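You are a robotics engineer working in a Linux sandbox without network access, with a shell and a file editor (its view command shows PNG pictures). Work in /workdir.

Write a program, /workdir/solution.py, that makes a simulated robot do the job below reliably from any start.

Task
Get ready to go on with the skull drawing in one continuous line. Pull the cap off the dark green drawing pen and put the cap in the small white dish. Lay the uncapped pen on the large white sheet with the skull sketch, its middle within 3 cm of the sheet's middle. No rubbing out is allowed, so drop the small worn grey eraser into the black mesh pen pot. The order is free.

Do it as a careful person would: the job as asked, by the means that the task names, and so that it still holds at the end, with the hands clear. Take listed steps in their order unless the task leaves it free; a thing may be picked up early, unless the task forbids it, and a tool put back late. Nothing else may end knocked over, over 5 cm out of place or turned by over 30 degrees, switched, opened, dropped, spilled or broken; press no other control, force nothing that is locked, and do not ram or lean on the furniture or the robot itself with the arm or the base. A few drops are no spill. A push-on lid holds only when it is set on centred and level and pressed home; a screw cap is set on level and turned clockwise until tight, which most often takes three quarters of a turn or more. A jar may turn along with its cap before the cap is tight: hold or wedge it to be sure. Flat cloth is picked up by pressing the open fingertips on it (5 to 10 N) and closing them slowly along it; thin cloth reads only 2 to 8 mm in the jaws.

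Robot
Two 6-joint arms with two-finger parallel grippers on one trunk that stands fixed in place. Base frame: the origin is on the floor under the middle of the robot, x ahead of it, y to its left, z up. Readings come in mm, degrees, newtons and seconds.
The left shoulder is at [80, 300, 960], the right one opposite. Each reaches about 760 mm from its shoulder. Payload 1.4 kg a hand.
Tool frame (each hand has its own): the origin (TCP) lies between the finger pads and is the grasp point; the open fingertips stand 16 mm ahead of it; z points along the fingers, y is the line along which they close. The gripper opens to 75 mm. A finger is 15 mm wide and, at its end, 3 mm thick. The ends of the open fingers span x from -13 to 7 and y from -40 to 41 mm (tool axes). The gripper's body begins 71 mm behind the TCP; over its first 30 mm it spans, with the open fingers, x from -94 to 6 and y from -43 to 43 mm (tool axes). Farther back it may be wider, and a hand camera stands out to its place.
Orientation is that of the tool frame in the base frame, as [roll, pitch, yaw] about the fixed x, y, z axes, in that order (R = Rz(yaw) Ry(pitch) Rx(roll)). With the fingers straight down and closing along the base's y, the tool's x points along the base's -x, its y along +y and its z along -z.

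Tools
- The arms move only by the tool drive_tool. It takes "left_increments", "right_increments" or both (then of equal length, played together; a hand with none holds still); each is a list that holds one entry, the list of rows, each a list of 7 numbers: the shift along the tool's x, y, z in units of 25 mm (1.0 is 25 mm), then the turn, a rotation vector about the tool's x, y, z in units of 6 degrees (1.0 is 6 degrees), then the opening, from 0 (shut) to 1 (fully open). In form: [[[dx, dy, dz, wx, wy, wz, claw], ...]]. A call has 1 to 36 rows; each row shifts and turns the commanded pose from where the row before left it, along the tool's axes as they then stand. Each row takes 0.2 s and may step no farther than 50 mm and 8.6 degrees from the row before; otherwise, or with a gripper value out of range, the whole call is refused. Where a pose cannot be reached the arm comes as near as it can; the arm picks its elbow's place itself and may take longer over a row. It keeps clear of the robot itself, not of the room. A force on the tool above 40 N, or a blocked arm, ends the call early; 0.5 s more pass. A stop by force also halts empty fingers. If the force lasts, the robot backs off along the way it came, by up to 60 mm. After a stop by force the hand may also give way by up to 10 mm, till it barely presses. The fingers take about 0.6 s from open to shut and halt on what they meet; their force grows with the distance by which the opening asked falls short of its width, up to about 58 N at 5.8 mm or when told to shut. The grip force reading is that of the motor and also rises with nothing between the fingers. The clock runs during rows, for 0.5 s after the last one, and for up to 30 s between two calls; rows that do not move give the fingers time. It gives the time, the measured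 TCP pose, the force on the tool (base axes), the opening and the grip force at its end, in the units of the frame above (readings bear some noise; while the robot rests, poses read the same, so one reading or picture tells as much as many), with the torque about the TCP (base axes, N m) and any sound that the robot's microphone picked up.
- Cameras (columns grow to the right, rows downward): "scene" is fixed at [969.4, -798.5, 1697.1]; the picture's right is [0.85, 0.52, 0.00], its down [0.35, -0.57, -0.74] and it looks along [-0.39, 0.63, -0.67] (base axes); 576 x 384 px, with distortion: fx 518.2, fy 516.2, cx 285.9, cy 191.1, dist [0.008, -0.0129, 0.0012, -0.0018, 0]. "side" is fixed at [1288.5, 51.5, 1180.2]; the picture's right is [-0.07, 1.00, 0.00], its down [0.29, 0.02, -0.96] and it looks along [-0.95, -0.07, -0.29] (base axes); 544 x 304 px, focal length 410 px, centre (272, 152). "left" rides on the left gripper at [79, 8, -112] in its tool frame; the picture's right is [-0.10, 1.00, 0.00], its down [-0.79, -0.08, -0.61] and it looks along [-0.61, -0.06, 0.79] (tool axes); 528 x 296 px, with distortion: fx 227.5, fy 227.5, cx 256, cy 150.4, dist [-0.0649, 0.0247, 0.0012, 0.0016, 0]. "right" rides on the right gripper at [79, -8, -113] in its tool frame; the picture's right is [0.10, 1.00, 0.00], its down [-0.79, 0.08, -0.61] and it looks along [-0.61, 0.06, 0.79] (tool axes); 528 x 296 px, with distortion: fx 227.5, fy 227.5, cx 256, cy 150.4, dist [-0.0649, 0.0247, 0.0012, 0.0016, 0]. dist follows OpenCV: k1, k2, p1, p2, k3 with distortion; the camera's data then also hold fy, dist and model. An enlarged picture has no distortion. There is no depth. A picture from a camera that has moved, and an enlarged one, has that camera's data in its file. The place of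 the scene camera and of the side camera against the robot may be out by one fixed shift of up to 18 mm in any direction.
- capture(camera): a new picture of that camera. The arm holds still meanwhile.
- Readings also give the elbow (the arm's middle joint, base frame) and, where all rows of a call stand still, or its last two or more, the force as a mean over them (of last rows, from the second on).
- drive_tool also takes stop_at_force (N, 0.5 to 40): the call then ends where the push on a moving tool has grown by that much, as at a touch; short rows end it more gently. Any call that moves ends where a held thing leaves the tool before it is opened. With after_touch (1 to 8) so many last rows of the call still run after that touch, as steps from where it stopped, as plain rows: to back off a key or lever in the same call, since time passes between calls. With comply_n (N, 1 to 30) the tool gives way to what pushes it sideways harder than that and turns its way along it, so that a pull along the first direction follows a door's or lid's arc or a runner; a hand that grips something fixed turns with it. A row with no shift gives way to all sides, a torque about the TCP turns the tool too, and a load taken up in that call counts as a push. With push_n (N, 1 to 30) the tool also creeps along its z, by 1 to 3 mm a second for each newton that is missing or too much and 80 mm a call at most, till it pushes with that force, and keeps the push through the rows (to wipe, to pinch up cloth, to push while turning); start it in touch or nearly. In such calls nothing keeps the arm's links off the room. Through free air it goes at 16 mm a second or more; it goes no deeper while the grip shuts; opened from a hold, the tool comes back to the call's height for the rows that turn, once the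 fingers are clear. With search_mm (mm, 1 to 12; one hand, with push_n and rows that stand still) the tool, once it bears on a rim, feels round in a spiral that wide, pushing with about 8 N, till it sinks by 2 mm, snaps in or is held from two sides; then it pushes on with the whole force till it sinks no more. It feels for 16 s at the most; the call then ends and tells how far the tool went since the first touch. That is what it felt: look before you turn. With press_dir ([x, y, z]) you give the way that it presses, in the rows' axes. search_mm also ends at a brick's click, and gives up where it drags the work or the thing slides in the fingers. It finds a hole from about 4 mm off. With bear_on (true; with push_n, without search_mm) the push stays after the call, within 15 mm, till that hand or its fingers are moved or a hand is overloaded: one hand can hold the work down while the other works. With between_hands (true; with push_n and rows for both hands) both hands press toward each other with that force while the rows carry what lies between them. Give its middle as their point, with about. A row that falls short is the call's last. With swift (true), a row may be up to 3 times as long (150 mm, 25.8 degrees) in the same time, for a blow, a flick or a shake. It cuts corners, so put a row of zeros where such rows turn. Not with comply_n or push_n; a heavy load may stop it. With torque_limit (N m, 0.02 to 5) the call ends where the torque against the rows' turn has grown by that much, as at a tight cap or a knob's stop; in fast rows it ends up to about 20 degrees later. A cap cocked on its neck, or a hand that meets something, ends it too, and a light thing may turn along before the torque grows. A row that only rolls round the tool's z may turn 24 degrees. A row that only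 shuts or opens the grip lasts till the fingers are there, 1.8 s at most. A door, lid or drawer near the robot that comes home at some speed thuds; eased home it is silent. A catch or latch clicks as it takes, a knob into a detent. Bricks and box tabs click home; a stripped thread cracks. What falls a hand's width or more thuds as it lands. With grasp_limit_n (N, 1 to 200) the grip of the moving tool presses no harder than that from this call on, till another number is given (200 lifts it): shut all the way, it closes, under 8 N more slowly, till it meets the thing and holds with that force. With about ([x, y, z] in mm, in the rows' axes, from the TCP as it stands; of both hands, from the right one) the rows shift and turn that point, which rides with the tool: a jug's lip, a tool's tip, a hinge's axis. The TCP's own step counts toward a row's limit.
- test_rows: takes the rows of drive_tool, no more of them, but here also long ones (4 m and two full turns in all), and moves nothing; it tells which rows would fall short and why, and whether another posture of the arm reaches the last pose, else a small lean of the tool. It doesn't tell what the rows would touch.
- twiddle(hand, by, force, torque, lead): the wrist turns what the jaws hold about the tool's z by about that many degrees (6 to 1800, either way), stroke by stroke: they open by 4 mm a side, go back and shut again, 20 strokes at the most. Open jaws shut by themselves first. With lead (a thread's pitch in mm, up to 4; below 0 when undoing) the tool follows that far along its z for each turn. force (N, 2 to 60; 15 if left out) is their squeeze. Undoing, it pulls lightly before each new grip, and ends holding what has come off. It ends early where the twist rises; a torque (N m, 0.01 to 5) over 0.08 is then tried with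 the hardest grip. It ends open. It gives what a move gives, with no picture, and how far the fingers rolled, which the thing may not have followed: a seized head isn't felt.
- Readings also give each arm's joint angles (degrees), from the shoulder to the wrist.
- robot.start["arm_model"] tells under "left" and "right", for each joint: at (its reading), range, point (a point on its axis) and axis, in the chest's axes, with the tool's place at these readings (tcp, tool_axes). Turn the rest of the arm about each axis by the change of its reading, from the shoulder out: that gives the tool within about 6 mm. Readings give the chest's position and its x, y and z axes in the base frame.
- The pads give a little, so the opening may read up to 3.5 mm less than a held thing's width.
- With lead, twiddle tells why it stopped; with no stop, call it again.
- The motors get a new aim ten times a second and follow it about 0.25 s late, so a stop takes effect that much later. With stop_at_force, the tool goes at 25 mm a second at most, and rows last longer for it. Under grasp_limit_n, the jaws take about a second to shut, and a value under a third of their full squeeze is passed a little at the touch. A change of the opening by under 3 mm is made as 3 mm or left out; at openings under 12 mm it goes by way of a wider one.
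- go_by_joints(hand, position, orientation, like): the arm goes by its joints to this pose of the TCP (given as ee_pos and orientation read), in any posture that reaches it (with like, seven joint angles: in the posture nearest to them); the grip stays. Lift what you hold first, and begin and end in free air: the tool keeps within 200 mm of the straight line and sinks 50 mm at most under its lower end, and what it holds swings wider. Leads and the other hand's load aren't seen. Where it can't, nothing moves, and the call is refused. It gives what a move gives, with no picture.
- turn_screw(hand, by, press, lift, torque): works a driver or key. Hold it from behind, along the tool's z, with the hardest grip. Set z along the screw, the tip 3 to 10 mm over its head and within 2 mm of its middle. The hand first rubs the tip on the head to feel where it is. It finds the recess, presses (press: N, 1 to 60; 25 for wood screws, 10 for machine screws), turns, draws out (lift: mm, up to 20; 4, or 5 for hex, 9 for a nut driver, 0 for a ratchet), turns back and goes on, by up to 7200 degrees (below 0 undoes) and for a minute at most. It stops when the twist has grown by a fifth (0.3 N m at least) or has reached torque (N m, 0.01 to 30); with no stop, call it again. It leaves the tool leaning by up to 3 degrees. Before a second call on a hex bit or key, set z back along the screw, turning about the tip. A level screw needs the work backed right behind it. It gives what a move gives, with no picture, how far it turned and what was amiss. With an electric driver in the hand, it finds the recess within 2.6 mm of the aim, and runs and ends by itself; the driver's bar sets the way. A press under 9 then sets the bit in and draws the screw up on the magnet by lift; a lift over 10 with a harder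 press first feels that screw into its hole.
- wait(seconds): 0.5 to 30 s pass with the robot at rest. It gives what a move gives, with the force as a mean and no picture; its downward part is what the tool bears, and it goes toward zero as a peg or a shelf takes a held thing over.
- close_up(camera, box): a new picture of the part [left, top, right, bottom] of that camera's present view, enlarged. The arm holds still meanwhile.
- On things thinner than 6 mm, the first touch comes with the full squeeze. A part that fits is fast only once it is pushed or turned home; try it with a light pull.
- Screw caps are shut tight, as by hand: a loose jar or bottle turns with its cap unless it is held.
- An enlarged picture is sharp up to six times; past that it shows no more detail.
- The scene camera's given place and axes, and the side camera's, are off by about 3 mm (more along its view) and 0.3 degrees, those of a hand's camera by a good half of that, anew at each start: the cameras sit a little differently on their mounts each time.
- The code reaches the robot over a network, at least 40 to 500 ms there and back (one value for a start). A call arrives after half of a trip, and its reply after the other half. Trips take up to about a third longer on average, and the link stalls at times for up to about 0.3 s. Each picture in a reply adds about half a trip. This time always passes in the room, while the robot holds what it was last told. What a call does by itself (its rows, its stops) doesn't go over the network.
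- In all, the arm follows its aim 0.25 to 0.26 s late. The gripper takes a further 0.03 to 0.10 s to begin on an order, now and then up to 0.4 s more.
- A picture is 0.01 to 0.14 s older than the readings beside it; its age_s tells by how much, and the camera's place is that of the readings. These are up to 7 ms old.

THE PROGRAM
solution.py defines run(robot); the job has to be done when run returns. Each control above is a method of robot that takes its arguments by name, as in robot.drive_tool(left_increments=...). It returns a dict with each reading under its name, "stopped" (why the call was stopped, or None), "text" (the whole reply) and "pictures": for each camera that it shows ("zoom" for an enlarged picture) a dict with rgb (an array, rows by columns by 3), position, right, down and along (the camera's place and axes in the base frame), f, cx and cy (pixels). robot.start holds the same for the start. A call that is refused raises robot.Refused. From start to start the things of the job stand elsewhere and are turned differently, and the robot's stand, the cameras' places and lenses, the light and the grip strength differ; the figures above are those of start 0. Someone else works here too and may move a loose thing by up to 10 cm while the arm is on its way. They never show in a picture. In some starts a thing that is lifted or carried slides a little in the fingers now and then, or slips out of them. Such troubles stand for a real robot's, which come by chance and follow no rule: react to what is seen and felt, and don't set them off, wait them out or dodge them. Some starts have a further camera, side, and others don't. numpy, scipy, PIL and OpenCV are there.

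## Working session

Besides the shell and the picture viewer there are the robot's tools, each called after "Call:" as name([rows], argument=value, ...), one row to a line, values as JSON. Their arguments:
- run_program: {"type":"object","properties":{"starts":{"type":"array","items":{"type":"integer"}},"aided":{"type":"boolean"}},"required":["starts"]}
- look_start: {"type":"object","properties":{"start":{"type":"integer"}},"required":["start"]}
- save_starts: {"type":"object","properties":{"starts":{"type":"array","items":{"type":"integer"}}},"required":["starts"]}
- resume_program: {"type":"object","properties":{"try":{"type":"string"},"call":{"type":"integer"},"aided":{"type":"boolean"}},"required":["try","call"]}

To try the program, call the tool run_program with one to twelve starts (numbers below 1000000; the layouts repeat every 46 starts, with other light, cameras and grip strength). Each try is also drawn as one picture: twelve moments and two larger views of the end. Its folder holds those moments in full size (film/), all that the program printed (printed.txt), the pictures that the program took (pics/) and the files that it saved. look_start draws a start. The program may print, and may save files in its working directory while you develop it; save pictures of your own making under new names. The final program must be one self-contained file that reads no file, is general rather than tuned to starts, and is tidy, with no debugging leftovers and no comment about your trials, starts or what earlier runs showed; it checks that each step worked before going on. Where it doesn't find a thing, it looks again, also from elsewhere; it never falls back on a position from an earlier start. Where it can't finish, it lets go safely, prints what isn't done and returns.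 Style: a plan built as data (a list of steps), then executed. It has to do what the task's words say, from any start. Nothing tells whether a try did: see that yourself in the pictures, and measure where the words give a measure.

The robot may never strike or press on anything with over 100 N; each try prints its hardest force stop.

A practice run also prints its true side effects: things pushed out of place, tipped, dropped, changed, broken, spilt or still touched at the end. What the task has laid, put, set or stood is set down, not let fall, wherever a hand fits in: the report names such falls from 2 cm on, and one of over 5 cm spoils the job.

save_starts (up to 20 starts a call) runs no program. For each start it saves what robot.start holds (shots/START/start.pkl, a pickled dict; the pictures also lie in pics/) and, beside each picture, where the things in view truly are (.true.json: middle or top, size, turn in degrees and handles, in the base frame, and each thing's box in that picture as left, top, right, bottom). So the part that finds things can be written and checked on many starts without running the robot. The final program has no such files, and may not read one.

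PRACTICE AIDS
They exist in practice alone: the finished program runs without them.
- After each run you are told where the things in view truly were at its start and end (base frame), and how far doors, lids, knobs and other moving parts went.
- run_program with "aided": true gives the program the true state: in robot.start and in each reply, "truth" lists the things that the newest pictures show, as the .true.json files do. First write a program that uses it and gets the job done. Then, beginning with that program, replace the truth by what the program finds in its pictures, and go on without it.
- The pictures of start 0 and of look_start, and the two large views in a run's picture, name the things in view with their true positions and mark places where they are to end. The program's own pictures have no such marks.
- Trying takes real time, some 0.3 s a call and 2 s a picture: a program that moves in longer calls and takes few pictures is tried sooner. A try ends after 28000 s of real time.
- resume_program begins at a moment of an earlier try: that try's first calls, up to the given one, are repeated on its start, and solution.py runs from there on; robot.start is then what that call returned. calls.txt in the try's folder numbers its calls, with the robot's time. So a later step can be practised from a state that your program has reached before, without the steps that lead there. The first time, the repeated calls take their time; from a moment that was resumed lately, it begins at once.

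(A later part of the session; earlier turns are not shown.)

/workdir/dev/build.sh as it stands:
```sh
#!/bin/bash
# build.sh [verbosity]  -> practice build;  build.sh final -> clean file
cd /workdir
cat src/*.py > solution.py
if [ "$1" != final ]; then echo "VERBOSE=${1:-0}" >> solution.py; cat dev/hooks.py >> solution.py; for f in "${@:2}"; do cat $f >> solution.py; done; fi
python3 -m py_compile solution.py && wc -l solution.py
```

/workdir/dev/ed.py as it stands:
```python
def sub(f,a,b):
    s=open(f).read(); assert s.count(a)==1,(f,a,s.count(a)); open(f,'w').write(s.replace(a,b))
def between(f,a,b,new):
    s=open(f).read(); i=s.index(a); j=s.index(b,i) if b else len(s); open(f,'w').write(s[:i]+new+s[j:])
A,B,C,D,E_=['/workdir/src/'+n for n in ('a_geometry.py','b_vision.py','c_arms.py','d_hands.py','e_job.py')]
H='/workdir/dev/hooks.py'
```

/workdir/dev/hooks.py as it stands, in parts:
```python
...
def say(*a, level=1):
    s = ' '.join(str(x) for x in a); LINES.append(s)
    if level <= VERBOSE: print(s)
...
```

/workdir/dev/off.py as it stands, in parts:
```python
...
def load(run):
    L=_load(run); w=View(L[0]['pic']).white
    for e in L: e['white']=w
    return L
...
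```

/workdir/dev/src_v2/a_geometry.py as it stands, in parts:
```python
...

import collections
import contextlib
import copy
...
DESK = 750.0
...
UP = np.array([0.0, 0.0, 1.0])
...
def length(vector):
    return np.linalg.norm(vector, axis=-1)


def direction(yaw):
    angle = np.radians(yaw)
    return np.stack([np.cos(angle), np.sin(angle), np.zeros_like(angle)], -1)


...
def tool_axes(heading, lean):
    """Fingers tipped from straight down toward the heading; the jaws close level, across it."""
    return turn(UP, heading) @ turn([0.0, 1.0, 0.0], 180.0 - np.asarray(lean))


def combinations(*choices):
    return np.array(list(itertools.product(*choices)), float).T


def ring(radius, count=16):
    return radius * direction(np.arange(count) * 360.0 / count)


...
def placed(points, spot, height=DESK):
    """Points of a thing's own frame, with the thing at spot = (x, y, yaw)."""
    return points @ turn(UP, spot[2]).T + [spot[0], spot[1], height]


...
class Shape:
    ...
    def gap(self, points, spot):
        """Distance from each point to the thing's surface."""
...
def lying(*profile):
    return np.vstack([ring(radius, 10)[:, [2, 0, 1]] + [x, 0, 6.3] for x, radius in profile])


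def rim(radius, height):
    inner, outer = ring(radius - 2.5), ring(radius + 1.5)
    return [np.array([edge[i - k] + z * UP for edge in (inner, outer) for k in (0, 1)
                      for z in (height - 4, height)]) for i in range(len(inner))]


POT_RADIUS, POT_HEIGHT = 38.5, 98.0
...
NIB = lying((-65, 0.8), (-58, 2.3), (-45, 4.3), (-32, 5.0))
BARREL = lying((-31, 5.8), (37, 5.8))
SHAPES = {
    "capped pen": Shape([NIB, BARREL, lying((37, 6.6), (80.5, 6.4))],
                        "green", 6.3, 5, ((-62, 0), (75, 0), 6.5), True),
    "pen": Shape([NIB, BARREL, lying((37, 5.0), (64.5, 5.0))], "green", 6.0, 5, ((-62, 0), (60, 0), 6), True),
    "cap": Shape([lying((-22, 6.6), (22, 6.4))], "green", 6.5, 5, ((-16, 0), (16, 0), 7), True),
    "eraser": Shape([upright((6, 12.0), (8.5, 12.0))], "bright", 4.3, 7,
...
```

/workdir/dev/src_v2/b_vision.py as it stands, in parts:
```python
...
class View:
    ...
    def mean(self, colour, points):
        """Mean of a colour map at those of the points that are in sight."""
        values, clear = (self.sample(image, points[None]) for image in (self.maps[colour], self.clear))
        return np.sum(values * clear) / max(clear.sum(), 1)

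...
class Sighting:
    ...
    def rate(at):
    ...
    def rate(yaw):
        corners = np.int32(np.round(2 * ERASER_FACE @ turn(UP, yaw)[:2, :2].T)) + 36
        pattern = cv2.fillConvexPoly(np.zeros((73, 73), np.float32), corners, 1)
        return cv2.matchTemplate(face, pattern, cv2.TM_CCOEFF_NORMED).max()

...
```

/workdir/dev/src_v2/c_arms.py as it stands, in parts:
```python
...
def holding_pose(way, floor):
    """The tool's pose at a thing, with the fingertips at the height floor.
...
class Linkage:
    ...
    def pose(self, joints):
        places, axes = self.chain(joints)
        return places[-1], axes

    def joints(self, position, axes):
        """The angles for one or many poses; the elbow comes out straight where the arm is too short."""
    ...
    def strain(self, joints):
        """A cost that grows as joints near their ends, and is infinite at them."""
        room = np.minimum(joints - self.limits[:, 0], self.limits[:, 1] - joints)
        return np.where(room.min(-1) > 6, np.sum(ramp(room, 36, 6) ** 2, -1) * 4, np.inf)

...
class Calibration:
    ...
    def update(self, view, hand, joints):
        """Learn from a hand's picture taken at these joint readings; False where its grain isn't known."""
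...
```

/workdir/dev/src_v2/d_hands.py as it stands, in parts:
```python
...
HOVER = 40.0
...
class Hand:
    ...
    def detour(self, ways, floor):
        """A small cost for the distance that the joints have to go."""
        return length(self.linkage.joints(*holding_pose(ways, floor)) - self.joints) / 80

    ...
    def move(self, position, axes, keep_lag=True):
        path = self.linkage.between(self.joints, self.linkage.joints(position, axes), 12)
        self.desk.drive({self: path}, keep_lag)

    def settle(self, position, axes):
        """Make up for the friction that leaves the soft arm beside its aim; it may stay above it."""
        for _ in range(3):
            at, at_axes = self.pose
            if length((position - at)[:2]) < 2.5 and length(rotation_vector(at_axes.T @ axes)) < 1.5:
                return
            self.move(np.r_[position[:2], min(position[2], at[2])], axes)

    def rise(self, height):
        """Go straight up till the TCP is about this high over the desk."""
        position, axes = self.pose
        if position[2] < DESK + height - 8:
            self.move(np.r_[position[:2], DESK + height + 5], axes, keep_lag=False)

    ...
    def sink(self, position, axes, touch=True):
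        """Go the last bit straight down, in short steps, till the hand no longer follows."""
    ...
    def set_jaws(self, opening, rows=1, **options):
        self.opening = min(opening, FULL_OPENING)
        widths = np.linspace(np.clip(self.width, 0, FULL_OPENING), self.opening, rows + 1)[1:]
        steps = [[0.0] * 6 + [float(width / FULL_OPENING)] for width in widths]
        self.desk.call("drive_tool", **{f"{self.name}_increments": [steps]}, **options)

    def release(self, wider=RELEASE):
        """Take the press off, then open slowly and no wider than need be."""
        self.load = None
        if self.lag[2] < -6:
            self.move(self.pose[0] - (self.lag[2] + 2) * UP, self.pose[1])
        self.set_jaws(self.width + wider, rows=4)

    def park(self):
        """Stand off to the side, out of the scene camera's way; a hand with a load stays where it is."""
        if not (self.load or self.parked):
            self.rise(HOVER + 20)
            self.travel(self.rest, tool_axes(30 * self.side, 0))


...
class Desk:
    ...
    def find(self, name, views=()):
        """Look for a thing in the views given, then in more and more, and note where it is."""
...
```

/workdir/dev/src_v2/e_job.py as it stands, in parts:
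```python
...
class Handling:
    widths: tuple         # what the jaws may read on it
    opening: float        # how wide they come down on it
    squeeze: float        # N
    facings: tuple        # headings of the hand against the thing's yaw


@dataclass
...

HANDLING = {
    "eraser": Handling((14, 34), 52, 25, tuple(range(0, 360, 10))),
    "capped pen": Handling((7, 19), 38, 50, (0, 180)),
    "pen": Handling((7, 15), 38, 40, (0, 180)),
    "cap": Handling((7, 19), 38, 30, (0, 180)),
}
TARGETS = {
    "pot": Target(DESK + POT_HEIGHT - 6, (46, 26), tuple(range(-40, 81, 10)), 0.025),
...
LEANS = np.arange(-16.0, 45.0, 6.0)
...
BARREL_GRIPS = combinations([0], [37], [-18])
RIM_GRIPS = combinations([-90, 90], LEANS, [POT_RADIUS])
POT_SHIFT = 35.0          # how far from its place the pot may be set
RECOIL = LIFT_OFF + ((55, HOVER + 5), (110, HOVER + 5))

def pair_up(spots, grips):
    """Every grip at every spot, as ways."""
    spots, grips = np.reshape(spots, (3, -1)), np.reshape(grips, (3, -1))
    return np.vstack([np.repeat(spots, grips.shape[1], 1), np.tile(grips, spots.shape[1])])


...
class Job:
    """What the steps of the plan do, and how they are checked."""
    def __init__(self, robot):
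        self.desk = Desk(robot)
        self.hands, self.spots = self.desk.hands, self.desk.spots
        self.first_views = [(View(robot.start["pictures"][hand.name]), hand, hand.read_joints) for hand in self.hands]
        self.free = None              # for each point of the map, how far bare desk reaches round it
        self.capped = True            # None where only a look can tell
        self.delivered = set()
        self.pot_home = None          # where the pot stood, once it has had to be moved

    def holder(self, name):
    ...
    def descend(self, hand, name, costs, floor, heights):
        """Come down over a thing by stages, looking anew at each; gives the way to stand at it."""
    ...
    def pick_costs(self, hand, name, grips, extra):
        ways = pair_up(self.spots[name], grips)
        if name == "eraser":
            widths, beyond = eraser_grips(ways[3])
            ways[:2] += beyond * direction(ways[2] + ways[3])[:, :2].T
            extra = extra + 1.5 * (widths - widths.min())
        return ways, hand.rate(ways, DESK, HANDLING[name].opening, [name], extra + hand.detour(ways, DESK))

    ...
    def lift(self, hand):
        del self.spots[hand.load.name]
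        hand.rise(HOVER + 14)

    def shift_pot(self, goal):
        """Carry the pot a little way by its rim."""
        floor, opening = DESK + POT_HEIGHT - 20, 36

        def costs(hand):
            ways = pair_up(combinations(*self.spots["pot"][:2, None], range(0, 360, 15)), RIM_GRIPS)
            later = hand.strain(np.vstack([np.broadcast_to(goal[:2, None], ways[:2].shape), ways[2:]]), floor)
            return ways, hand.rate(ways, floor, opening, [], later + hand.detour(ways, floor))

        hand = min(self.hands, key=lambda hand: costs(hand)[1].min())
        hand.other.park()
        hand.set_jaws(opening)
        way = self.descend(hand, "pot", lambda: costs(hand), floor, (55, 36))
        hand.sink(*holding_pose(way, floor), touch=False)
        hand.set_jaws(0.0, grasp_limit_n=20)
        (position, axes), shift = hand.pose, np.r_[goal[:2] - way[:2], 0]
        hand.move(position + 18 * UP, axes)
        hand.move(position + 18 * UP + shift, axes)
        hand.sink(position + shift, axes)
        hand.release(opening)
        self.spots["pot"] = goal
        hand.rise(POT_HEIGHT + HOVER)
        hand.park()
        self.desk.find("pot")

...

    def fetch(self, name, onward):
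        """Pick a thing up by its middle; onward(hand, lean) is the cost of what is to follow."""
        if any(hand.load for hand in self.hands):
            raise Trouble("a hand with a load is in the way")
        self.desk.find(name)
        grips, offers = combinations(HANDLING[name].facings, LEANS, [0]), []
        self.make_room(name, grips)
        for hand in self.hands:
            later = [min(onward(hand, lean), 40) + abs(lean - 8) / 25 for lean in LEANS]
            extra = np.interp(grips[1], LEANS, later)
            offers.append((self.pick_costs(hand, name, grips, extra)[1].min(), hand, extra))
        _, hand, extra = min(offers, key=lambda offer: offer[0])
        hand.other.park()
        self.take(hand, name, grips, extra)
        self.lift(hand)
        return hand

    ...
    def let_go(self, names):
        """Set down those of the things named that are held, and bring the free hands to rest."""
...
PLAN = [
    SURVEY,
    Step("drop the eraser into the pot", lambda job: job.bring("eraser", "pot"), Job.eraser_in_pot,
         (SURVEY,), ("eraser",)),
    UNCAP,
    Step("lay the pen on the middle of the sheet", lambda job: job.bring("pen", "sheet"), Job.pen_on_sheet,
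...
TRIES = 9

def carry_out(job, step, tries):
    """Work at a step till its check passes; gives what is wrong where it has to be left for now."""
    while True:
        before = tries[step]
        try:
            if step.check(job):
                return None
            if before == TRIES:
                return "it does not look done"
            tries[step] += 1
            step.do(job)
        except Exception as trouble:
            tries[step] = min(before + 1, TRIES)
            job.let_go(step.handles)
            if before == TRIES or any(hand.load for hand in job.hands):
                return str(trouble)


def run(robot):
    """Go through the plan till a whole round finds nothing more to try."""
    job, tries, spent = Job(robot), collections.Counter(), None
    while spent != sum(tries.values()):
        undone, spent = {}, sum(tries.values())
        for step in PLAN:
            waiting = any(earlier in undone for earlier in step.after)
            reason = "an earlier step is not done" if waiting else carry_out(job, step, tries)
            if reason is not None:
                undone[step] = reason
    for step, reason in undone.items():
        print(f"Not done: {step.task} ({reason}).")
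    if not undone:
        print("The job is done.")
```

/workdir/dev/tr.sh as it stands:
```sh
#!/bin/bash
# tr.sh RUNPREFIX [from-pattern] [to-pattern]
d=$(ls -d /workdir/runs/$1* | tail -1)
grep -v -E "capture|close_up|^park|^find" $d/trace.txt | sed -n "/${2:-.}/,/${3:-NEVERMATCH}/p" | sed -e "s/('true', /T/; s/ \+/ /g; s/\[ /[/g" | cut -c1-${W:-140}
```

View /workdir/runs/043_start36/pics/052_zoom.png

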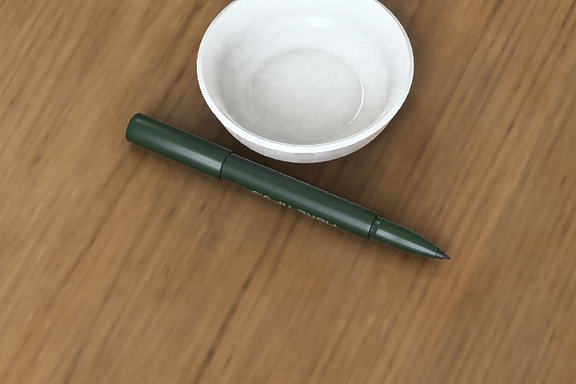

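```bash
cd /workdir && cat > dev/t16.py <<'E'
import sys; sys.path.insert(0,'/workdir/dev')
from flip import *
S = pickle.load(open('/workdir/shots/0/start.pkl','rb'))
class R: start = S
job = Job(R)
for h in job.hands:
    j = h.linkage.joints(h.rest, tool_axes(30*h.side,0)); p,a = h.linkage.pose(j)
    job.desk.reading[h.name+'_ee_pos'] = p; job.desk.reading[h.name+'_orientation'] = Rotation.from_matrix(a).as_euler('xyz',degrees=True)
job.spots.update({'capped pen': np.array([411,12,-138.5]), 'dish': np.array([362,31,0.]), 'pot': np.array([625,-238,0.]), 'sheet': np.array([639,209,-45.])})
if __name__ == '__main__':
  for opening in (38, 30):
    HANDLING['capped pen'].opening = opening
    for h in job.hands:
        for along in (-45,-38,-30,-15,0,50,65,72):
            g = combinations((0,180), LEANS, [along])
            ways, c = job.pick_costs(h,'capped pen',g,0.0)
            i = c.argmin()
            room = min(h.room(*( (lambda p,a:(p+up*UP,a))(*holding_pose(ways[:,i:i+1],DESK))), opening, ['capped pen'])[0][0] for up in (6,20,40))
            print(opening, h.name, along, '%.1f'%c[i], ways[3:5,i], 'room %.1f'%room)
E
python3 dev/t16.py
```

```text
38 left -45 1.9 [180.   2.] room 19.4
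38 left -38 3.6 [180.  -4.] room 14.7
38 left -30 8.1 [180. -10.] room 8.4
38 left -15 inf [  0. -16.] room -2.3
38 left 0 inf [  0. -16.] room -2.5
38 left 50 inf [  0. -16.] room -2.4
38 left 65 inf [  0. -16.] room -2.0
38 left 72 12.7 [  0. -16.] room 2.9
38 right -45 3.5 [180.  20.] room 13.4
38 right -38 6.9 [180.  14.] room 9.0
38 right -30 12.4 [180.  14.] room 2.9
38 right -15 inf [  0. -16.] room -2.3
38 right 0 inf [  0. -16.] room -2.5
38 right 50 inf [  0. -16.] room -2.4
38 right 65 inf [  0. -16.] room -2.0
38 right 72 inf [  0. -16.] room 2.9
30 left -45 1.7 [180.   2.] room 20.6
30 left -38 3.0 [180.  -4.] room 16.2
30 left -30 6.9 [180. -10.] room 10.1
30 left -15 inf [  0. -16.] room -2.5
30 left 0 inf [  0. -16.] room -2.3
30 left 50 inf [  0. -16.] room -1.6
30 left 65 inf [  0. -16.] room -0.3
30 left 72 10.6 [  0. -16.] room 4.8
30 right -45 2.8 [180.  20.] room 14.7
30 right -38 5.9 [180.  14.] room 10.3
30 right -30 11.1 [180.  14.] room 4.0
30 right -15 inf [  0. -16.] room -2.5
30 right 0 inf [  0. -16.] room -2.3
30 right 50 inf [  0. -16.] room -1.6
30 right 65 inf [  0. -16.] room -0.3
30 right 72 inf [  0. -16.] room 4.8
```

```bash
cd /workdir && python3 - <<'E'
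import sys; sys.path.insert(0,'dev')
from ed import *
sub(A,'BARREL = lying((-31, 5.8), (37, 5.8))','BARREL = lying(*((x, 5.8) for x in (-31, -8, 15, 37)))')
sub(A,'lying((37, 6.6), (80.5, 6.4))','lying((37, 6.6), (59, 6.5), (80.5, 6.4))')
sub(A,'lying((-22, 6.6), (22, 6.4))','lying((-22, 6.6), (0, 6.5), (22, 6.4))')
sub(E_,"""    facings: tuple        # headings of the hand against the thing's yaw
""","""    facings: tuple        # headings of the hand against the thing's yaw
    places: tuple         # how far along it from its middle they may close
""")
between(E_,'HANDLING = {','TARGETS = {','''HANDLING = {
    "eraser": Handling((14, 34), 52, 25, tuple(range(0, 360, 10)), (0,)),
    "capped pen": Handling((7, 19), 38, 50, (0, 180), (-38, -20, 0, 25, 52, 70)),
    "pen": Handling((7, 15), 38, 40, (0, 180), (-38, -20, 0, 25, 54)),
    "cap": Handling((7, 19), 38, 30, (0, 180), (-12, 0, 12)),
}
''')
sub(E_,'''        del self.spots[hand.load.name]
        hand.rise(HOVER + 14)
''','''        """Raise what the hand has taken, after drawing it out from under any rim."""
        del self.spots[hand.load.name]
        (position, axes), shifts = hand.pose, np.vstack([0 * UP, ring(12), ring(24)])
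        room = np.min([hand.room(position + shifts + up * UP, axes, hand.width, [], hand.load)[0]
                       for up in range(2, 40, 6)], 0)
        shift = shifts[np.argmax(np.minimum(room, 14) - length(shifts) / 4)]
        if shift.any():
            hand.move(position + shift + 10 * UP, axes, keep_lag=False)
        hand.rise(HOVER + 14)
''')
sub(E_,'"""Pick a thing up by its middle; onward','"""Pick a thing up, near its middle if there is room; onward')
sub(E_,'combinations(HANDLING[name].facings, LEANS, [0]), []','combinations(HANDLING[name].facings, LEANS, HANDLING[name].places), []')
sub(E_,'extra = np.interp(grips[1], LEANS, later)\n','extra = np.interp(grips[1], LEANS, later) + np.abs(grips[2]) / 10\n')
E
cat > dev/t17.py <<'E'
import sys; sys.path.insert(0,'/workdir/dev')
from t16 import *
rng = np.random.default_rng(1)
for name in ('capped pen','pen','cap','eraser'):
  for obst in ('dish','pot'):
    res=[]
    while len(res)<60:
        o = np.r_[rng.uniform(240,420), rng.uniform(20,260),0] if obst=='dish' else np.r_[rng.uniform(490,660), rng.uniform(-260,40),0]
        s = o + np.r_[rng.uniform(-110,110,2), rng.uniform(-180,180)]
        P = placed(SHAPES[name].points, s)
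        g = SHAPES[obst].gap(P,o).min(); inside = length(P[:,:2]-o[:2]).min() < (30 if obst=='dish' else 40)
        if inside or not -1<g<15 or s[0]<250 or s[0]>640: continue
        job.spots.clear(); job.spots.update({name:s, obst:o})
        grips = combinations(HANDLING[name].facings, LEANS, HANDLING[name].places)
        c = min(job.pick_costs(h,name,grips,0.0)[1].min() for h in job.hands)
        res.append(c)
    res=np.array(res); print(name, obst, 'infeasible %.2f'%np.isinf(res).mean(), 'tight %.2f'%((res>8)&np.isfinite(res)).mean())
E
python3 dev/t17.py
```

```text
capped pen dish infeasible 0.02 tight 0.00
capped pen pot infeasible 0.20 tight 0.13
pen dish infeasible 0.02 tight 0.03
pen pot infeasible 0.35 tight 0.08
cap dish infeasible 0.40 tight 0.18
cap pot infeasible 0.67 tight 0.07
eraser dish infeasible 0.10 tight 0.77
eraser pot infeasible 0.28 tight 0.48
```

```bash
cd /workdir && python3 - <<'E'
import sys; sys.path.insert(0,'dev')
from ed import *
sub(E_,'''RIM_GRIPS = combinations([-90, 90], LEANS, [POT_RADIUS])
POT_SHIFT = 35.0          # how far from its place the pot may be set
''','''SHIFT = 35.0              # how far from its place the pot or the dish may be set
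SHIFT_HOLDS = {           # grips, height of the fingertips, opening
    "pot": (combinations([-90, 90], LEANS, [POT_RADIUS]), DESK + POT_HEIGHT - 20, 36),
    "dish": (combinations([0], LEANS, [0]), DESK + 5, 18),
}
''')
sub(E_,'''        self.pot_home = None          # where the pot stood, once it has had to be moved
''','''        self.homes = {}               # where the pot or the dish stood before it had to be moved
''')
between(E_,'    def shift_pot(self, goal):','    def fetch(self, name, onward):','''    def shift(self, name, goal):
        """Carry the pot a little way by its rim, or slide the dish with the fingertips on its floor."""
        grips, floor, opening = SHIFT_HOLDS[name]

        def costs(hand):
            ways = pair_up(combinations(*self.spots[name][:2, None], range(0, 360, 15)), grips)
            later = hand.strain(np.vstack([np.broadcast_to(goal[:2, None], ways[:2].shape), ways[2:]]), floor)
            return ways, hand.rate(ways, floor, opening, [], later + hand.detour(ways, floor))

        hand = min(self.hands, key=lambda hand: costs(hand)[1].min())
        hand.other.park()
        hand.set_jaws(opening)
        way = self.descend(hand, name, lambda: costs(hand), floor, (55, 36))
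        self.homes.setdefault(name, self.spots[name].copy())
        hand.sink(*holding_pose(way, floor), touch=name == "dish")
        (position, axes), offset = hand.pose, np.r_[goal[:2] - way[:2], 0]
        if name == "dish":
            hand.settle(position + offset, axes)
        else:
            hand.set_jaws(0.0, grasp_limit_n=20)
            hand.move(position + 18 * UP, axes)
            hand.move(position + 18 * UP + offset, axes)
            hand.sink(position + offset, axes)
            hand.release(opening)
        self.spots[name] = goal
        hand.rise(floor - DESK + HOVER + 20)
        hand.park()
        self.desk.find(name)

    def make_room(self, name, grips):
        """Where the pot or the dish stands in the way of every grasp of a thing, set it a little to the side."""
        def cost():
            return min(self.pick_costs(hand, name, grips, 0.0)[1].min() for hand in self.hands)

        def cost_with(obstacle, goal):
            if any(SHAPES[other].gap(placed(ring(42) + 8 * UP, goal), spot).min() < 9
                   for other, spot in self.spots.items() if other not in (obstacle, "sheet")):
                return np.inf
            actual, self.spots[obstacle] = self.spots[obstacle], goal
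            best = cost()
            self.spots[obstacle] = actual
            return best

        if not np.isfinite(cost()):
            offers = [(cost_with(obstacle, goal), obstacle, goal) for obstacle in SHIFT_HOLDS if obstacle in self.spots
                      for goal in self.homes.get(obstacle, self.spots[obstacle]) + ring(SHIFT, 12)]
            best, *choice = min(offers, key=lambda offer: offer[0], default=[np.inf])
            if np.isfinite(best):
                self.shift(*choice)

''')
between(E_,'def carry_out(job, step, tries):',None,'''def carry_out(job, step, tries):
    """Work at a step till its check passes or it has to be left for now; tries notes what came of each try."""
    while True:
        try:
            if step.check(job):
                return True
            if len(tries) == TRIES:
                return False
            step.do(job)
            tries.append("it does not look done")
        except Exception as trouble:
            job.let_go(step.handles)
            if len(tries) == TRIES:
                return False
            tries.append(str(trouble))
            if any(hand.load for hand in job.hands):
                return False


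def run(robot):
    """Go through the plan till a whole round finds nothing more to try."""
    job, tries, spent = Job(robot), {step: [] for step in PLAN}, None
    while spent != sum(map(len, tries.values())):
        undone, spent = {}, sum(map(len, tries.values()))
        for step in PLAN:
            if any(earlier in undone for earlier in step.after):
                undone[step] = "an earlier step is not done"
            elif not carry_out(job, step, tries[step]):
                undone[step] = tries[step][-1]
    for step, reason in undone.items():
        print(f"Not done: {step.task} ({reason}).")
    if not undone:
        print("The job is done.")
''')
sub(A,'import collections\n','')
E
grep -n "collections" src/*.py; grep -n -E "shift_pot|carry_out|collections|for n(ame)? in" dev/hooks.py; cat dev/fault.py | head -30
```

```text
52:for n in ('take', 'deliver', 'set_aside', 'fetch', 'shift_pot', 'pull_apart', 'let_go'): traced(Job, n)

# ============ practice: injected drops
FAULT = {}
_drive = Desk.drive
def drive(self, paths, keep_lag):
    if not FAULT:
        rng = np.random.default_rng(int(abs(self.robot.start['pictures']['scene']['position'][0]) * 10) + globals().get('SALT', 0))
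        FAULT.update({n: rng.uniform(*r) for n, r in globals().get('DROPS', {'eraser': (.45, .95), 'pen': (.1, .9), 'cap': (.1, .95)}).items()})
        FAULT['x'] = 0
    for hand, path in paths.items():
        if hand.load and hand.load.name in FAULT and len(paths) == 1 and not keep_lag and length((hand.linkage.pose(path[-1])[0] - hand.pose[0])[:2]) > 50:
            f = FAULT.pop(hand.load.name); k = max(1, int(f * len(path)))
            _drive(self, {hand: path[:k]}, keep_lag)
            say('!! injected drop of', hand.load.name, 'at', hand.pose[0], level=0)
            self.call('drive_tool', **{hand.name + '_increments': [[[0] * 6 + [.6]] * 3 + [[0] * 7] * 2]})
            return _drive(self, {hand: hand.joints[None]}, keep_lag)
    return _drive(self, paths, keep_lag)
Desk.drive = drive
```

```bash
cd /workdir && sed -i "s/'shift_pot'/'shift', 'lift'/" dev/hooks.py && dev/build.sh 0
```

```text
1635 solution.py
```

Call:
run_program(starts=[36,82,128,174], aided=true)

```text
start 36: the program ran to its end; ended at 206 s after 148 calls; force stops 0; side effects: none; picture: runs/044_start36/film.png
truly, at the start (base frame, mm): drawing pen middle [411.0, 12.0, 756.0], turned 133.0 degrees; mixing dish middle [362.0, 31.0, 765.0], turned -135.0 degrees; drawing sheet middle [639.0, 209.0, 750.0], its own corners [[390.0, 250.0, 750.0], [679.0, -42.0, 758.0], [890.0, 169.0, 754.0], [593.0, 465.0, 754.0]], 100% lying open; worn eraser middle [537.0, -47.0, 754.0], turned 10.0 degrees; pen pot middle [625.0, -238.0, 799.0], turned -30.0 degrees; blank sheet middle [441.0, 527.0, 750.0], its own corners [[262.0, 500.0, 750.0], [407.0, 349.0, 753.0], [620.0, 555.0, 757.0], [475.0, 706.0, 750.0]], 100% lying open; brown wrapping paper middle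 [297.0, 514.0, 752.0], its own corners [[133.0, 507.0, 750.0], [330.0, 389.0, 752.0], [475.0, 516.0, 753.0], [217.0, 689.0, 756.0]], 100% lying open; buff packing paper middle [318.0, 542.0, 752.0], its own corners [[117.0, 575.0, 756.0], [341.0, 357.0, 760.0], [509.0, 515.0, 761.0], [286.0, 745.0, 756.0]], 100% lying open; pen cap middle [367.0, -27.0, 756.0], turned 133.0 degrees; white pastel pencil middle [640.0, 547.0, 754.0], turned -52.0 degrees; model skull middle [782.0, 496.0, 826.0], turned -5.0 degrees
truly, at the end (base frame, mm): drawing pen middle [632.0, 207.0, 756.0], turned -130.0 degrees; mixing dish middle [362.0, 31.0, 765.0], turned -135.0 degrees; drawing sheet middle [639.0, 211.0, 750.0], its own corners [[390.0, 252.0, 750.0], [679.0, -40.0, 758.0], [890.0, 170.0, 754.0], [593.0, 467.0, 754.0]], 100% lying open; worn eraser middle [626.0, -233.0, 758.0], turned -10.0 degrees; pen pot middle [625.0, -238.0, 799.0], turned -30.0 degrees; brown wrapping paper middle [297.0, 514.0, 752.0], its own corners [[133.0, 507.0, 750.0], [330.0, 389.0, 752.0], [475.0, 516.0, 753.0], [217.0, 689.0, 756.0]], 100% lying open; buff packing paper middle [318.0, 542.0, 752.0], its own corners [[117.0, 575.0, 756.0], [341.0, 357.0, 760.0], [509.0, 515.0, 761.0], [286.0, 745.0, 756.0]], 100% lying open; blank sheet middle [441.0, 527.0, 750.0], its own corners [[262.0, 500.0, 750.0], [407.0, 349.0, 753.0], [620.0, 555.0, 757.0], [475.0, 706.0, 750.0]], 100% lying open; white pastel pencil middle [640.0, 547.0, 754.0], turned -52.0 degrees; turntable plate middle [594.0, 764.0, 788.0], turned to -0.0 degrees (shut 0.0, open 360.0)
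truly, parts that move: turntable plate turns from 0 (shut) to 360 (open) degrees: -0 at the start, -0 to -0 on the way, -0 at the end
The job is done.
calls 148 pics 59 cpu 23

start 82: the program ran to its end; ended at 161 s after 144 calls; force stops 0; side effects: none; picture: runs/044_start82/film.png
truly, at the start (base frame, mm): drawing pen middle [411.0, 12.0, 756.0], turned 133.0 degrees; mixing dish middle [362.0, 31.0, 765.0], turned -135.0 degrees; drawing sheet middle [639.0, 209.0, 750.0], its own corners [[390.0, 250.0, 750.0], [679.0, -42.0, 758.0], [890.0, 169.0, 754.0], [593.0, 465.0, 754.0]], 100% lying open; worn eraser middle [537.0, -47.0, 754.0], turned 10.0 degrees; pen pot middle [625.0, -238.0, 799.0], turned -30.0 degrees; blank sheet middle [441.0, 527.0, 750.0], its own corners [[262.0, 500.0, 750.0], [407.0, 349.0, 753.0], [620.0, 555.0, 757.0], [475.0, 706.0, 750.0]], 100% lying open; brown wrapping paper middle [297.0, 514.0, 752.0], its own corners [[133.0, 507.0, 750.0], [330.0, 389.0, 752.0], [475.0, 516.0, 753.0], [217.0, 689.0, 756.0]], 100% lying open; buff packing paper middle [318.0, 542.0, 752.0], its own corners [[117.0, 575.0, 756.0], [341.0, 357.0, 760.0], [509.0, 515.0, 761.0], [286.0, 745.0, 756.0]], 100% lying open; pen cap middle [367.0, -27.0, 756.0], turned 133.0 degrees; white pastel pencil middle [640.0, 547.0, 754.0], turned -52.0 degrees; model skull middle [782.0, 496.0, 826.0], turned -5.0 degrees
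truly, at the end (base frame, mm): drawing pen middle [640.0, 209.0, 756.0], turned -129.0 degrees; mixing dish middle [372.0, 89.0, 765.0], turned -140.0 degrees; drawing sheet middle [640.0, 209.0, 750.0], its own corners [[391.0, 250.0, 750.0], [679.0, -42.0, 758.0], [891.0, 168.0, 754.0], [594.0, 465.0, 754.0]], 100% lying open; worn eraser middle [616.0, -247.0, 764.0], turned -54.0 degrees; pen pot middle [625.0, -238.0, 799.0], turned -30.0 degrees; brown wrapping paper middle [297.0, 514.0, 752.0], its own corners [[133.0, 507.0, 750.0], [330.0, 389.0, 752.0], [475.0, 516.0, 753.0], [217.0, 689.0, 756.0]], 100% lying open; buff packing paper middle [318.0, 542.0, 752.0], its own corners [[117.0, 575.0, 756.0], [341.0, 357.0, 760.0], [509.0, 515.0, 761.0], [286.0, 745.0, 756.0]], 100% lying open; blank sheet middle [441.0, 527.0, 750.0], its own corners [[262.0, 500.0, 750.0], [407.0, 349.0, 753.0], [620.0, 555.0, 757.0], [475.0, 706.0, 750.0]], 100% lying open; pen cap middle [374.0, 94.0, 763.0], turned 180.0 degrees
truly, parts that move: turntable plate turns from 0 (shut) to 360 (open) degrees: -0 at the start, -0 to -0 on the way, -0 at the end
The job is done.
calls 144 pics 59 cpu 22

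start 128: the program ran to its end; ended at 158 s after 144 calls; force stops 0; side effects: none; picture: runs/044_start128/film.png
truly, at the start (base frame, mm): drawing pen middle [411.0, 12.0, 756.0], turned 133.0 degrees; mixing dish middle [362.0, 31.0, 765.0], turned -135.0 degrees; drawing sheet middle [639.0, 209.0, 750.0], its own corners [[390.0, 250.0, 750.0], [679.0, -42.0, 758.0], [890.0, 169.0, 754.0], [593.0, 465.0, 754.0]], 100% lying open; worn eraser middle [537.0, -47.0, 754.0], turned 10.0 degrees; pen pot middle [625.0, -238.0, 799.0], turned -30.0 degrees; blank sheet middle [441.0, 527.0, 750.0], its own corners [[262.0, 500.0, 750.0], [407.0, 349.0, 753.0], [620.0, 555.0, 757.0], [475.0, 706.0, 750.0]], 100% lying open; brown wrapping paper middle [297.0, 514.0, 752.0], its own corners [[133.0, 507.0, 750.0], [330.0, 389.0, 752.0], [475.0, 516.0, 753.0], [217.0, 689.0, 756.0]], 100% lying open; buff packing paper middle [318.0, 542.0, 752.0], its own corners [[117.0, 575.0, 756.0], [341.0, 357.0, 760.0], [509.0, 515.0, 761.0], [286.0, 745.0, 756.0]], 100% lying open; pen cap middle [367.0, -27.0, 756.0], turned 133.0 degrees; white pastel pencil middle [640.0, 547.0, 754.0], turned -52.0 degrees; model skull middle [782.0, 496.0, 826.0], turned -5.0 degrees
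truly, at the end (base frame, mm): drawing pen middle [639.0, 208.0, 756.0], turned -127.0 degrees; mixing dish middle [362.0, 31.0, 765.0], turned -135.0 degrees; drawing sheet middle [639.0, 213.0, 750.0], its own corners [[390.0, 253.0, 750.0], [679.0, -39.0, 758.0], [890.0, 172.0, 754.0], [593.0, 469.0, 754.0]], 100% lying open; worn eraser middle [594.0, -166.0, 764.0], turned -57.0 degrees; pen pot middle [606.0, -159.0, 799.0], turned -30.0 degrees; brown wrapping paper middle [297.0, 514.0, 752.0], its own corners [[133.0, 507.0, 750.0], [330.0, 389.0, 752.0], [475.0, 516.0, 753.0], [217.0, 689.0, 756.0]], 100% lying open; buff packing paper middle [318.0, 542.0, 752.0], its own corners [[117.0, 575.0, 756.0], [341.0, 357.0, 760.0], [509.0, 515.0, 761.0], [286.0, 745.0, 756.0]], 100% lying open; blank sheet middle [441.0, 527.0, 750.0], its own corners [[262.0, 500.0, 750.0], [407.0, 349.0, 753.0], [620.0, 555.0, 757.0], [475.0, 706.0, 750.0]], 100% lying open; white pastel pencil middle [640.0, 547.0, 754.0], turned -52.0 degrees; turntable plate middle [594.0, 764.0, 788.0], turned to -0.0 degrees (shut 0.0, open 360.0)
truly, parts that move: turntable plate turns from 0 (shut) to 360 (open) degrees: -0 at the start, -0 to -0 on the way, -0 at the end
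The job is done.
calls 144 pics 59 cpu 22

start 174: the program ran to its end; ended at 158 s after 142 calls; force stops 0; side effects: none; picture: runs/044_start174/film.png
truly, at the start (base frame, mm): drawing pen middle [411.0, 12.0, 756.0], turned 133.0 degrees; mixing dish middle [362.0, 31.0, 765.0], turned -135.0 degrees; drawing sheet middle [639.0, 209.0, 750.0], its own corners [[390.0, 250.0, 750.0], [679.0, -42.0, 758.0], [890.0, 169.0, 754.0], [593.0, 465.0, 754.0]], 100% lying open; worn eraser middle [537.0, -47.0, 754.0], turned 10.0 degrees; pen pot middle [625.0, -238.0, 799.0], turned -30.0 degrees; blank sheet middle [441.0, 527.0, 750.0], its own corners [[262.0, 500.0, 750.0], [407.0, 349.0, 753.0], [620.0, 555.0, 757.0], [475.0, 706.0, 750.0]], 100% lying open; brown wrapping paper middle [297.0, 514.0, 752.0], its own corners [[133.0, 507.0, 750.0], [330.0, 389.0, 752.0], [475.0, 516.0, 753.0], [217.0, 689.0, 756.0]], 100% lying open; buff packing paper middle [318.0, 542.0, 752.0], its own corners [[117.0, 575.0, 756.0], [341.0, 357.0, 760.0], [509.0, 515.0, 761.0], [286.0, 745.0, 756.0]], 100% lying open; pen cap middle [367.0, -27.0, 756.0], turned 133.0 degrees; white pastel pencil middle [640.0, 547.0, 754.0], turned -52.0 degrees; model skull middle [782.0, 496.0, 826.0], turned -5.0 degrees
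truly, at the end (base frame, mm): drawing pen middle [640.0, 203.0, 756.0], turned -126.0 degrees; mixing dish middle [362.0, 31.0, 765.0], turned -135.0 degrees; drawing sheet middle [640.0, 213.0, 750.0], its own corners [[391.0, 253.0, 750.0], [679.0, -39.0, 758.0], [891.0, 172.0, 754.0], [594.0, 469.0, 754.0]], 100% lying open; worn eraser middle [627.0, -242.0, 764.0], turned -78.0 degrees; pen pot middle [625.0, -238.0, 799.0], turned -30.0 degrees; brown wrapping paper middle [297.0, 514.0, 752.0], its own corners [[133.0, 507.0, 750.0], [330.0, 389.0, 752.0], [475.0, 516.0, 753.0], [217.0, 689.0, 756.0]], 100% lying open; buff packing paper middle [318.0, 542.0, 752.0], its own corners [[117.0, 575.0, 756.0], [341.0, 357.0, 760.0], [509.0, 515.0, 761.0], [286.0, 745.0, 756.0]], 100% lying open; blank sheet middle [441.0, 527.0, 750.0], its own corners [[262.0, 500.0, 750.0], [407.0, 349.0, 753.0], [620.0, 555.0, 757.0], [475.0, 706.0, 750.0]], 100% lying open; white pastel pencil middle [640.0, 547.0, 754.0], turned -52.0 degrees; turntable plate middle [594.0, 764.0, 788.0], turned to -0.0 degrees (shut 0.0, open 360.0); model turntable middle [594.0, 764.0, 765.0], turned -45.0 degrees
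truly, parts that move: turntable plate turns from 0 (shut) to 360 (open) degrees: -0 at the start, -0 to -0 on the way, -0 at the end
The job is done.
calls 142 pics 59 cpu 23
```

```bash
cd /workdir && W=130 dev/tr.sh 044_start36 "fetch capped" "take right" | grep -v -E "^ cal|see (pot|sheet)" | head -40; echo; W=110 dev/tr.sh 044_start82 | grep -E "see dish|^deliver|^take|STEP" | awk '{k=$0; sub(/.*T\[/,"",k); if ($1!="see" || k!=p) print; if($1=="see") p=k}'; W=110 dev/tr.sh 044_start128 | grep -E "see pot|^deliver|^take|STEP" | awk '{k=$0; sub(/.*T\[/,"",k); if ($1!="see" || k!=p) print; if($1=="see") p=k}' | head -8
cat > dev/crowd2.py <<'E'

# ============ practice: pretend that the dish (or pot) is in the way, to try shifting it
_mr = Job.make_room; CROWD = []
def make_room(self, name, grips):
    if not CROWD:
        CROWD.append(1)
        rng = np.random.default_rng(int(abs(self.desk.camera.position[0]) * 10))
        for which in WHICH:
            goal = self.spots[which] + SHIFT * direction(rng.uniform(0, 360) if which == 'dish' else rng.uniform(100, 260))
            say('!! shifting', which, 'by', goal - self.spots[which], level=0)
            self.shift(which, goal)
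        raise SystemExit
    return _mr(self, name, grips)
Job.make_room = make_room
_run2 = run
def run(robot):
    with contextlib.suppress(SystemExit): _run2(robot)
WHICH = ['dish', 'pot']
E
tail -22 dev/hooks.py
```

```text
fetch capped pen
 see capped pen pic 24 [412.2 18.5 -138.3] 0.72/1.00 T[411.0, 12.0, 756.0])
 see capped pen pic 25 [411.3 17.8 -137.7] 0.83/1.00 T[411.0, 12.0, 756.0])
take left capped pen
 46 61.5 l n1 [290.2 479.6 952.9] lean 0.8 roll -0.4 lag [2.4 1.2 -0.6] F [2.3, 0.0, -0.8] w 38.0 0.0 
 47 65.6 l n16 [441.1 49.8 891.5] lean 3.6 roll -0.2 lag [2.6 -2.5 -5.2] F [-9.5, 5.5, -2.5] w 38.0 0.2 
 see capped pen pic 26 [409.7 14.1 -137.2] 0.61/0.48 T[411.0, 12.0, 756.0])
 see dish pic 27 [362.8 33.4 0. ] 0.73/0.68 T[362.0, 31.0, 765.0])
 50 69.9 l n7 [444.7 40.3 808.5] lean 3.8 roll -0.4 lag [-1.5 0.1 -7.7] F [-0.1, -0.4, 2.1] w 38.0 0.1 
 see capped pen pic 28 [412.1 15.9 -136.7] 0.62/0.45 T[411.0, 12.0, 756.0])
 52 72.5 l n3 [442. 41.1 780.7] lean 3.8 roll -0.3 lag [-3.1 1.8 -6.9] F [-2.2, 0.7, 2.5] w 38.0 0.1 
 see capped pen pic 29 [409.5 13.8 -137.5] 0.59/0.40 T[411.0, 12.0, 756.0])
 54 75.0 l n2 [441.9 40.7 767. ] lean 4.2 roll -0.0 lag [-4. 3.4 -9.4] F [1.9, -1.5, 3.8] w 37.8 0.1 
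 55 76.1 l n1 [442. 40.9 766.6] lean 4.6 roll -0.1 lag [-4.2 3.2 -14. ] F [0.4, -0.8, 4.5] w 38.0 0.0 
 56 77.3 l n1 [440.6 41.2 766.7] lean 5.0 roll 0.0 lag [-2.8 2.9 -14.1] F [-3.5, 1.7, 3.9] w 7.3 53.6 {'grasp_limit_n': 50} 
lift left
 57 78.7 l n2 [448.7 34.6 778.2] lean 5.1 roll 0.0 lag [0.3 -1.9 -1.5] F [-9.2, 4.9, 0.4] w 7.3 52.6 
 58 80.1 l n3 [444.5 37. 800.2] lean 5.7 roll 1.1 lag [4.1 -2.4 8.9] F [-0.1, 0.9, -2.7] w 7.3 52.7 
set_aside left right
 59 81.7 l n3 [474.1 52.2 801.6] lean 4.4 roll 1.1 lag [5.3 1.3 4.9] F [-7.7, 3.4, -0.8] w 7.3 53.2 
 61 84.1 l n2 [483.4 52.8 788.6] lean 4.1 roll -1.4 lag [1.4 2.1 -3.3] F [1.6, -1.7, 0.7] w 7.3 52.7 
 62 85.2 l n1 [479.6 54.5 782.1] lean 4.0 roll -0.1 lag [1. 1.1 -5. ] F [-5.9, 3.3, 1.7] w 7.3 52.5 
 63 86.5 l n2 [481.3 51.6 771.4] lean 4.4 roll -0.5 lag [-1. 3.1 -12.1] F [-8.5, 4.0, 3.7] w 7.3 52.8 
 64 87.5 l n1 [481.4 52. 766.1] lean 4.5 roll -0.3 lag [-1.3 2.7 -11.8] F [-2.5, -0.5, 3.0] w 7.3 53.1 
 65 88.6 l n1 [481. 51.4 765.8] lean 4.5 roll -0.3 lag [-1. 3.3 -16.5] F [-0.9, 0.6, 4.6] w 7.3 53.4 
 66 89.8 l n2 [479.8 51.9 766.7] lean 4.6 roll 0.0 lag [0.5 2.6 -2.8] F [0.0, -0.3, 0.3] w 7.3 53.4 
 67 91.4 l n4 [479.1 52.1 766.6] lean 4.6 roll 0.2 lag [1.2 2.4 -2.7] F [-6.6, 3.6, 0.9] w 19.3 0.1 
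 68 93.2 l n5 [474.9 52.8 805. ] lean 4.9 roll 1.3 lag [4.1 -0.7 10.1] F [-2.8, 2.2, -2.6] w 19.3 0.0 
 69 97.4 l n17 [301.6 479.7 949.5] lean 0.5 roll -0.4 lag [-1.6 0.3 0.5] F [3.2, 2.0, 1.0] w 19.3 0.0 
 see capped pen pic 31 [462.3 17.5 -118. ] 0.79/1.00 T[461.0, 13.0, 756.0])
 see capped pen pic 32 [461.8 17.6 -117.9] 0.78/1.00 T[461.0, 13.0, 756.0])
take right capped pen

== STEP find the things on the desk
 see dish pic 4 [357. 33.8 0. ] 0.74/1.00 T[362.0, 31.0, 765.0])
== STEP drop the eraser into the pot
take right eraser
deliver right pot
== STEP pull the cap off the pen
take left capped pen
take right capped pen
 see dish pic 34 [371.5 91.5 0. ] 0.85/1.00 T[372.0, 89.0, 765.0])
take left capped pen
== STEP lay the pen on the middle of the sheet
deliver left sheet
== STEP put the cap in the dish
deliver right dish
== STEP find the things on the desk
 see pot pic 5 [624.7 -237. 0. ] 0.73/1.00 T[625.0, -238.0, 799.0])
== STEP drop the eraser into the pot
take right eraser
 see pot pic 12 [609.7 -158.1 0. ] 0.75/1.00 T[606.0, -159.0, 799.0])
deliver right pot
== STEP pull the cap off the pen
take left capped pen
    do, check = st.do, st.check
    def d(job):
        say('== STEP', st.task, level=1)
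        try: return do(job)
        except Exception as e:
            if not hasattr(e, 'told'): e.told = 1; say('!! call', NCALL[0], st.task, e if isinstance(e, Trouble) else traceback.format_exc()[-700:], level=0)
            raise
    def c(job):
        try: r = check(job)
        except Exception as e:
            say('!! call', NCALL[0], 'check', st.task, e if isinstance(e, Trouble) else traceback.format_exc()[-700:], level=0); raise
        say('== check', st.task, r, level=1); return r
    st.do, st.check = d, c
for st in PLAN: wrap_step(st)
_run = run
def run(robot):
    t = time.process_time()
    try: _run(robot)
    except Exception: print(traceback.format_exc()[-1500:])
    finally:
        print('calls', NCALL[0], 'pics', len(LOG), 'cpu %.0f' % (time.process_time() - t))
        pickle.dump(LOG, open('log.pkl', 'wb')); open('trace.txt', 'w').write('\n'.join(LINES))
```

```bash
cd /workdir && for s in 36 82 128 174; do W=150 dev/tr.sh 044_start$s "fetch capped" "take right" | grep -A2 grasp_limit | cut -c1-140; done
python3 - <<'E'
import sys; sys.path.insert(0,'dev')
from ed import *
sub(E_,'Handling((7, 19), 38, 50,','Handling((4, 19), 38, 50,')
sub(E_,'Handling((7, 15), 38, 40,','Handling((4, 15), 38, 40,')
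E
dev/build.sh 0 dev/crowd2.py
```

```text
 56 77.3 l n1 [440.6 41.2 766.7] lean 5.0 roll 0.0 lag [-2.8 2.9 -14.1] F [-3.5, 1.7, 3.9] w 7.3 53.6 {'grasp_limit_n': 50} 
lift left
 57 78.7 l n2 [448.7 34.6 778.2] lean 5.1 roll 0.0 lag [0.3 -1.9 -1.5] F [-9.2, 4.9, 0.4] w 7.3 52.6 
 57 61.2 l n1 [433.5 38.4 768.3] lean 4.2 roll 0.0 lag [-3.7 -1.5 -15.2] F [3.1, -0.3, 6.0] w 10.3 53.2 {'grasp_limit_n': 50} 
lift left
 58 62.5 l n3 [434.2 15.4 781.5] lean 4.0 roll -0.2 lag [-0.8 -1. -3.3] F [-7.3, 5.6, 0.6] w 10.3 52.5 
 57 59.9 l n1 [442.3 39.6 766.6] lean 4.3 roll -0.2 lag [-3.8 0.2 -13.2] F [1.1, 0.5, 4.5] w 7.8 52.8 {'grasp_limit_n': 50} 
lift left
 58 61.0 l n2 [452. 32.7 779.6] lean 4.2 roll -0.4 lag [-1.2 -1.6 -3. ] F [-7.2, 5.3, 0.7] w 7.4 52.9 
 55 59.2 l n1 [438.7 40.5 766.5] lean 4.7 roll -0.1 lag [-3.9 -0.5 -13.3] F [-0.9, 0.9, 4.2] w 10.3 52.5 {'grasp_limit_n': 50} 
lift left
 56 60.4 l n2 [447.8 34. 779.5] lean 4.6 roll -0.2 lag [-0.7 -1.9 -3. ] F [-10.5, 6.5, 1.1] w 10.3 52.9 
1653 solution.py
```

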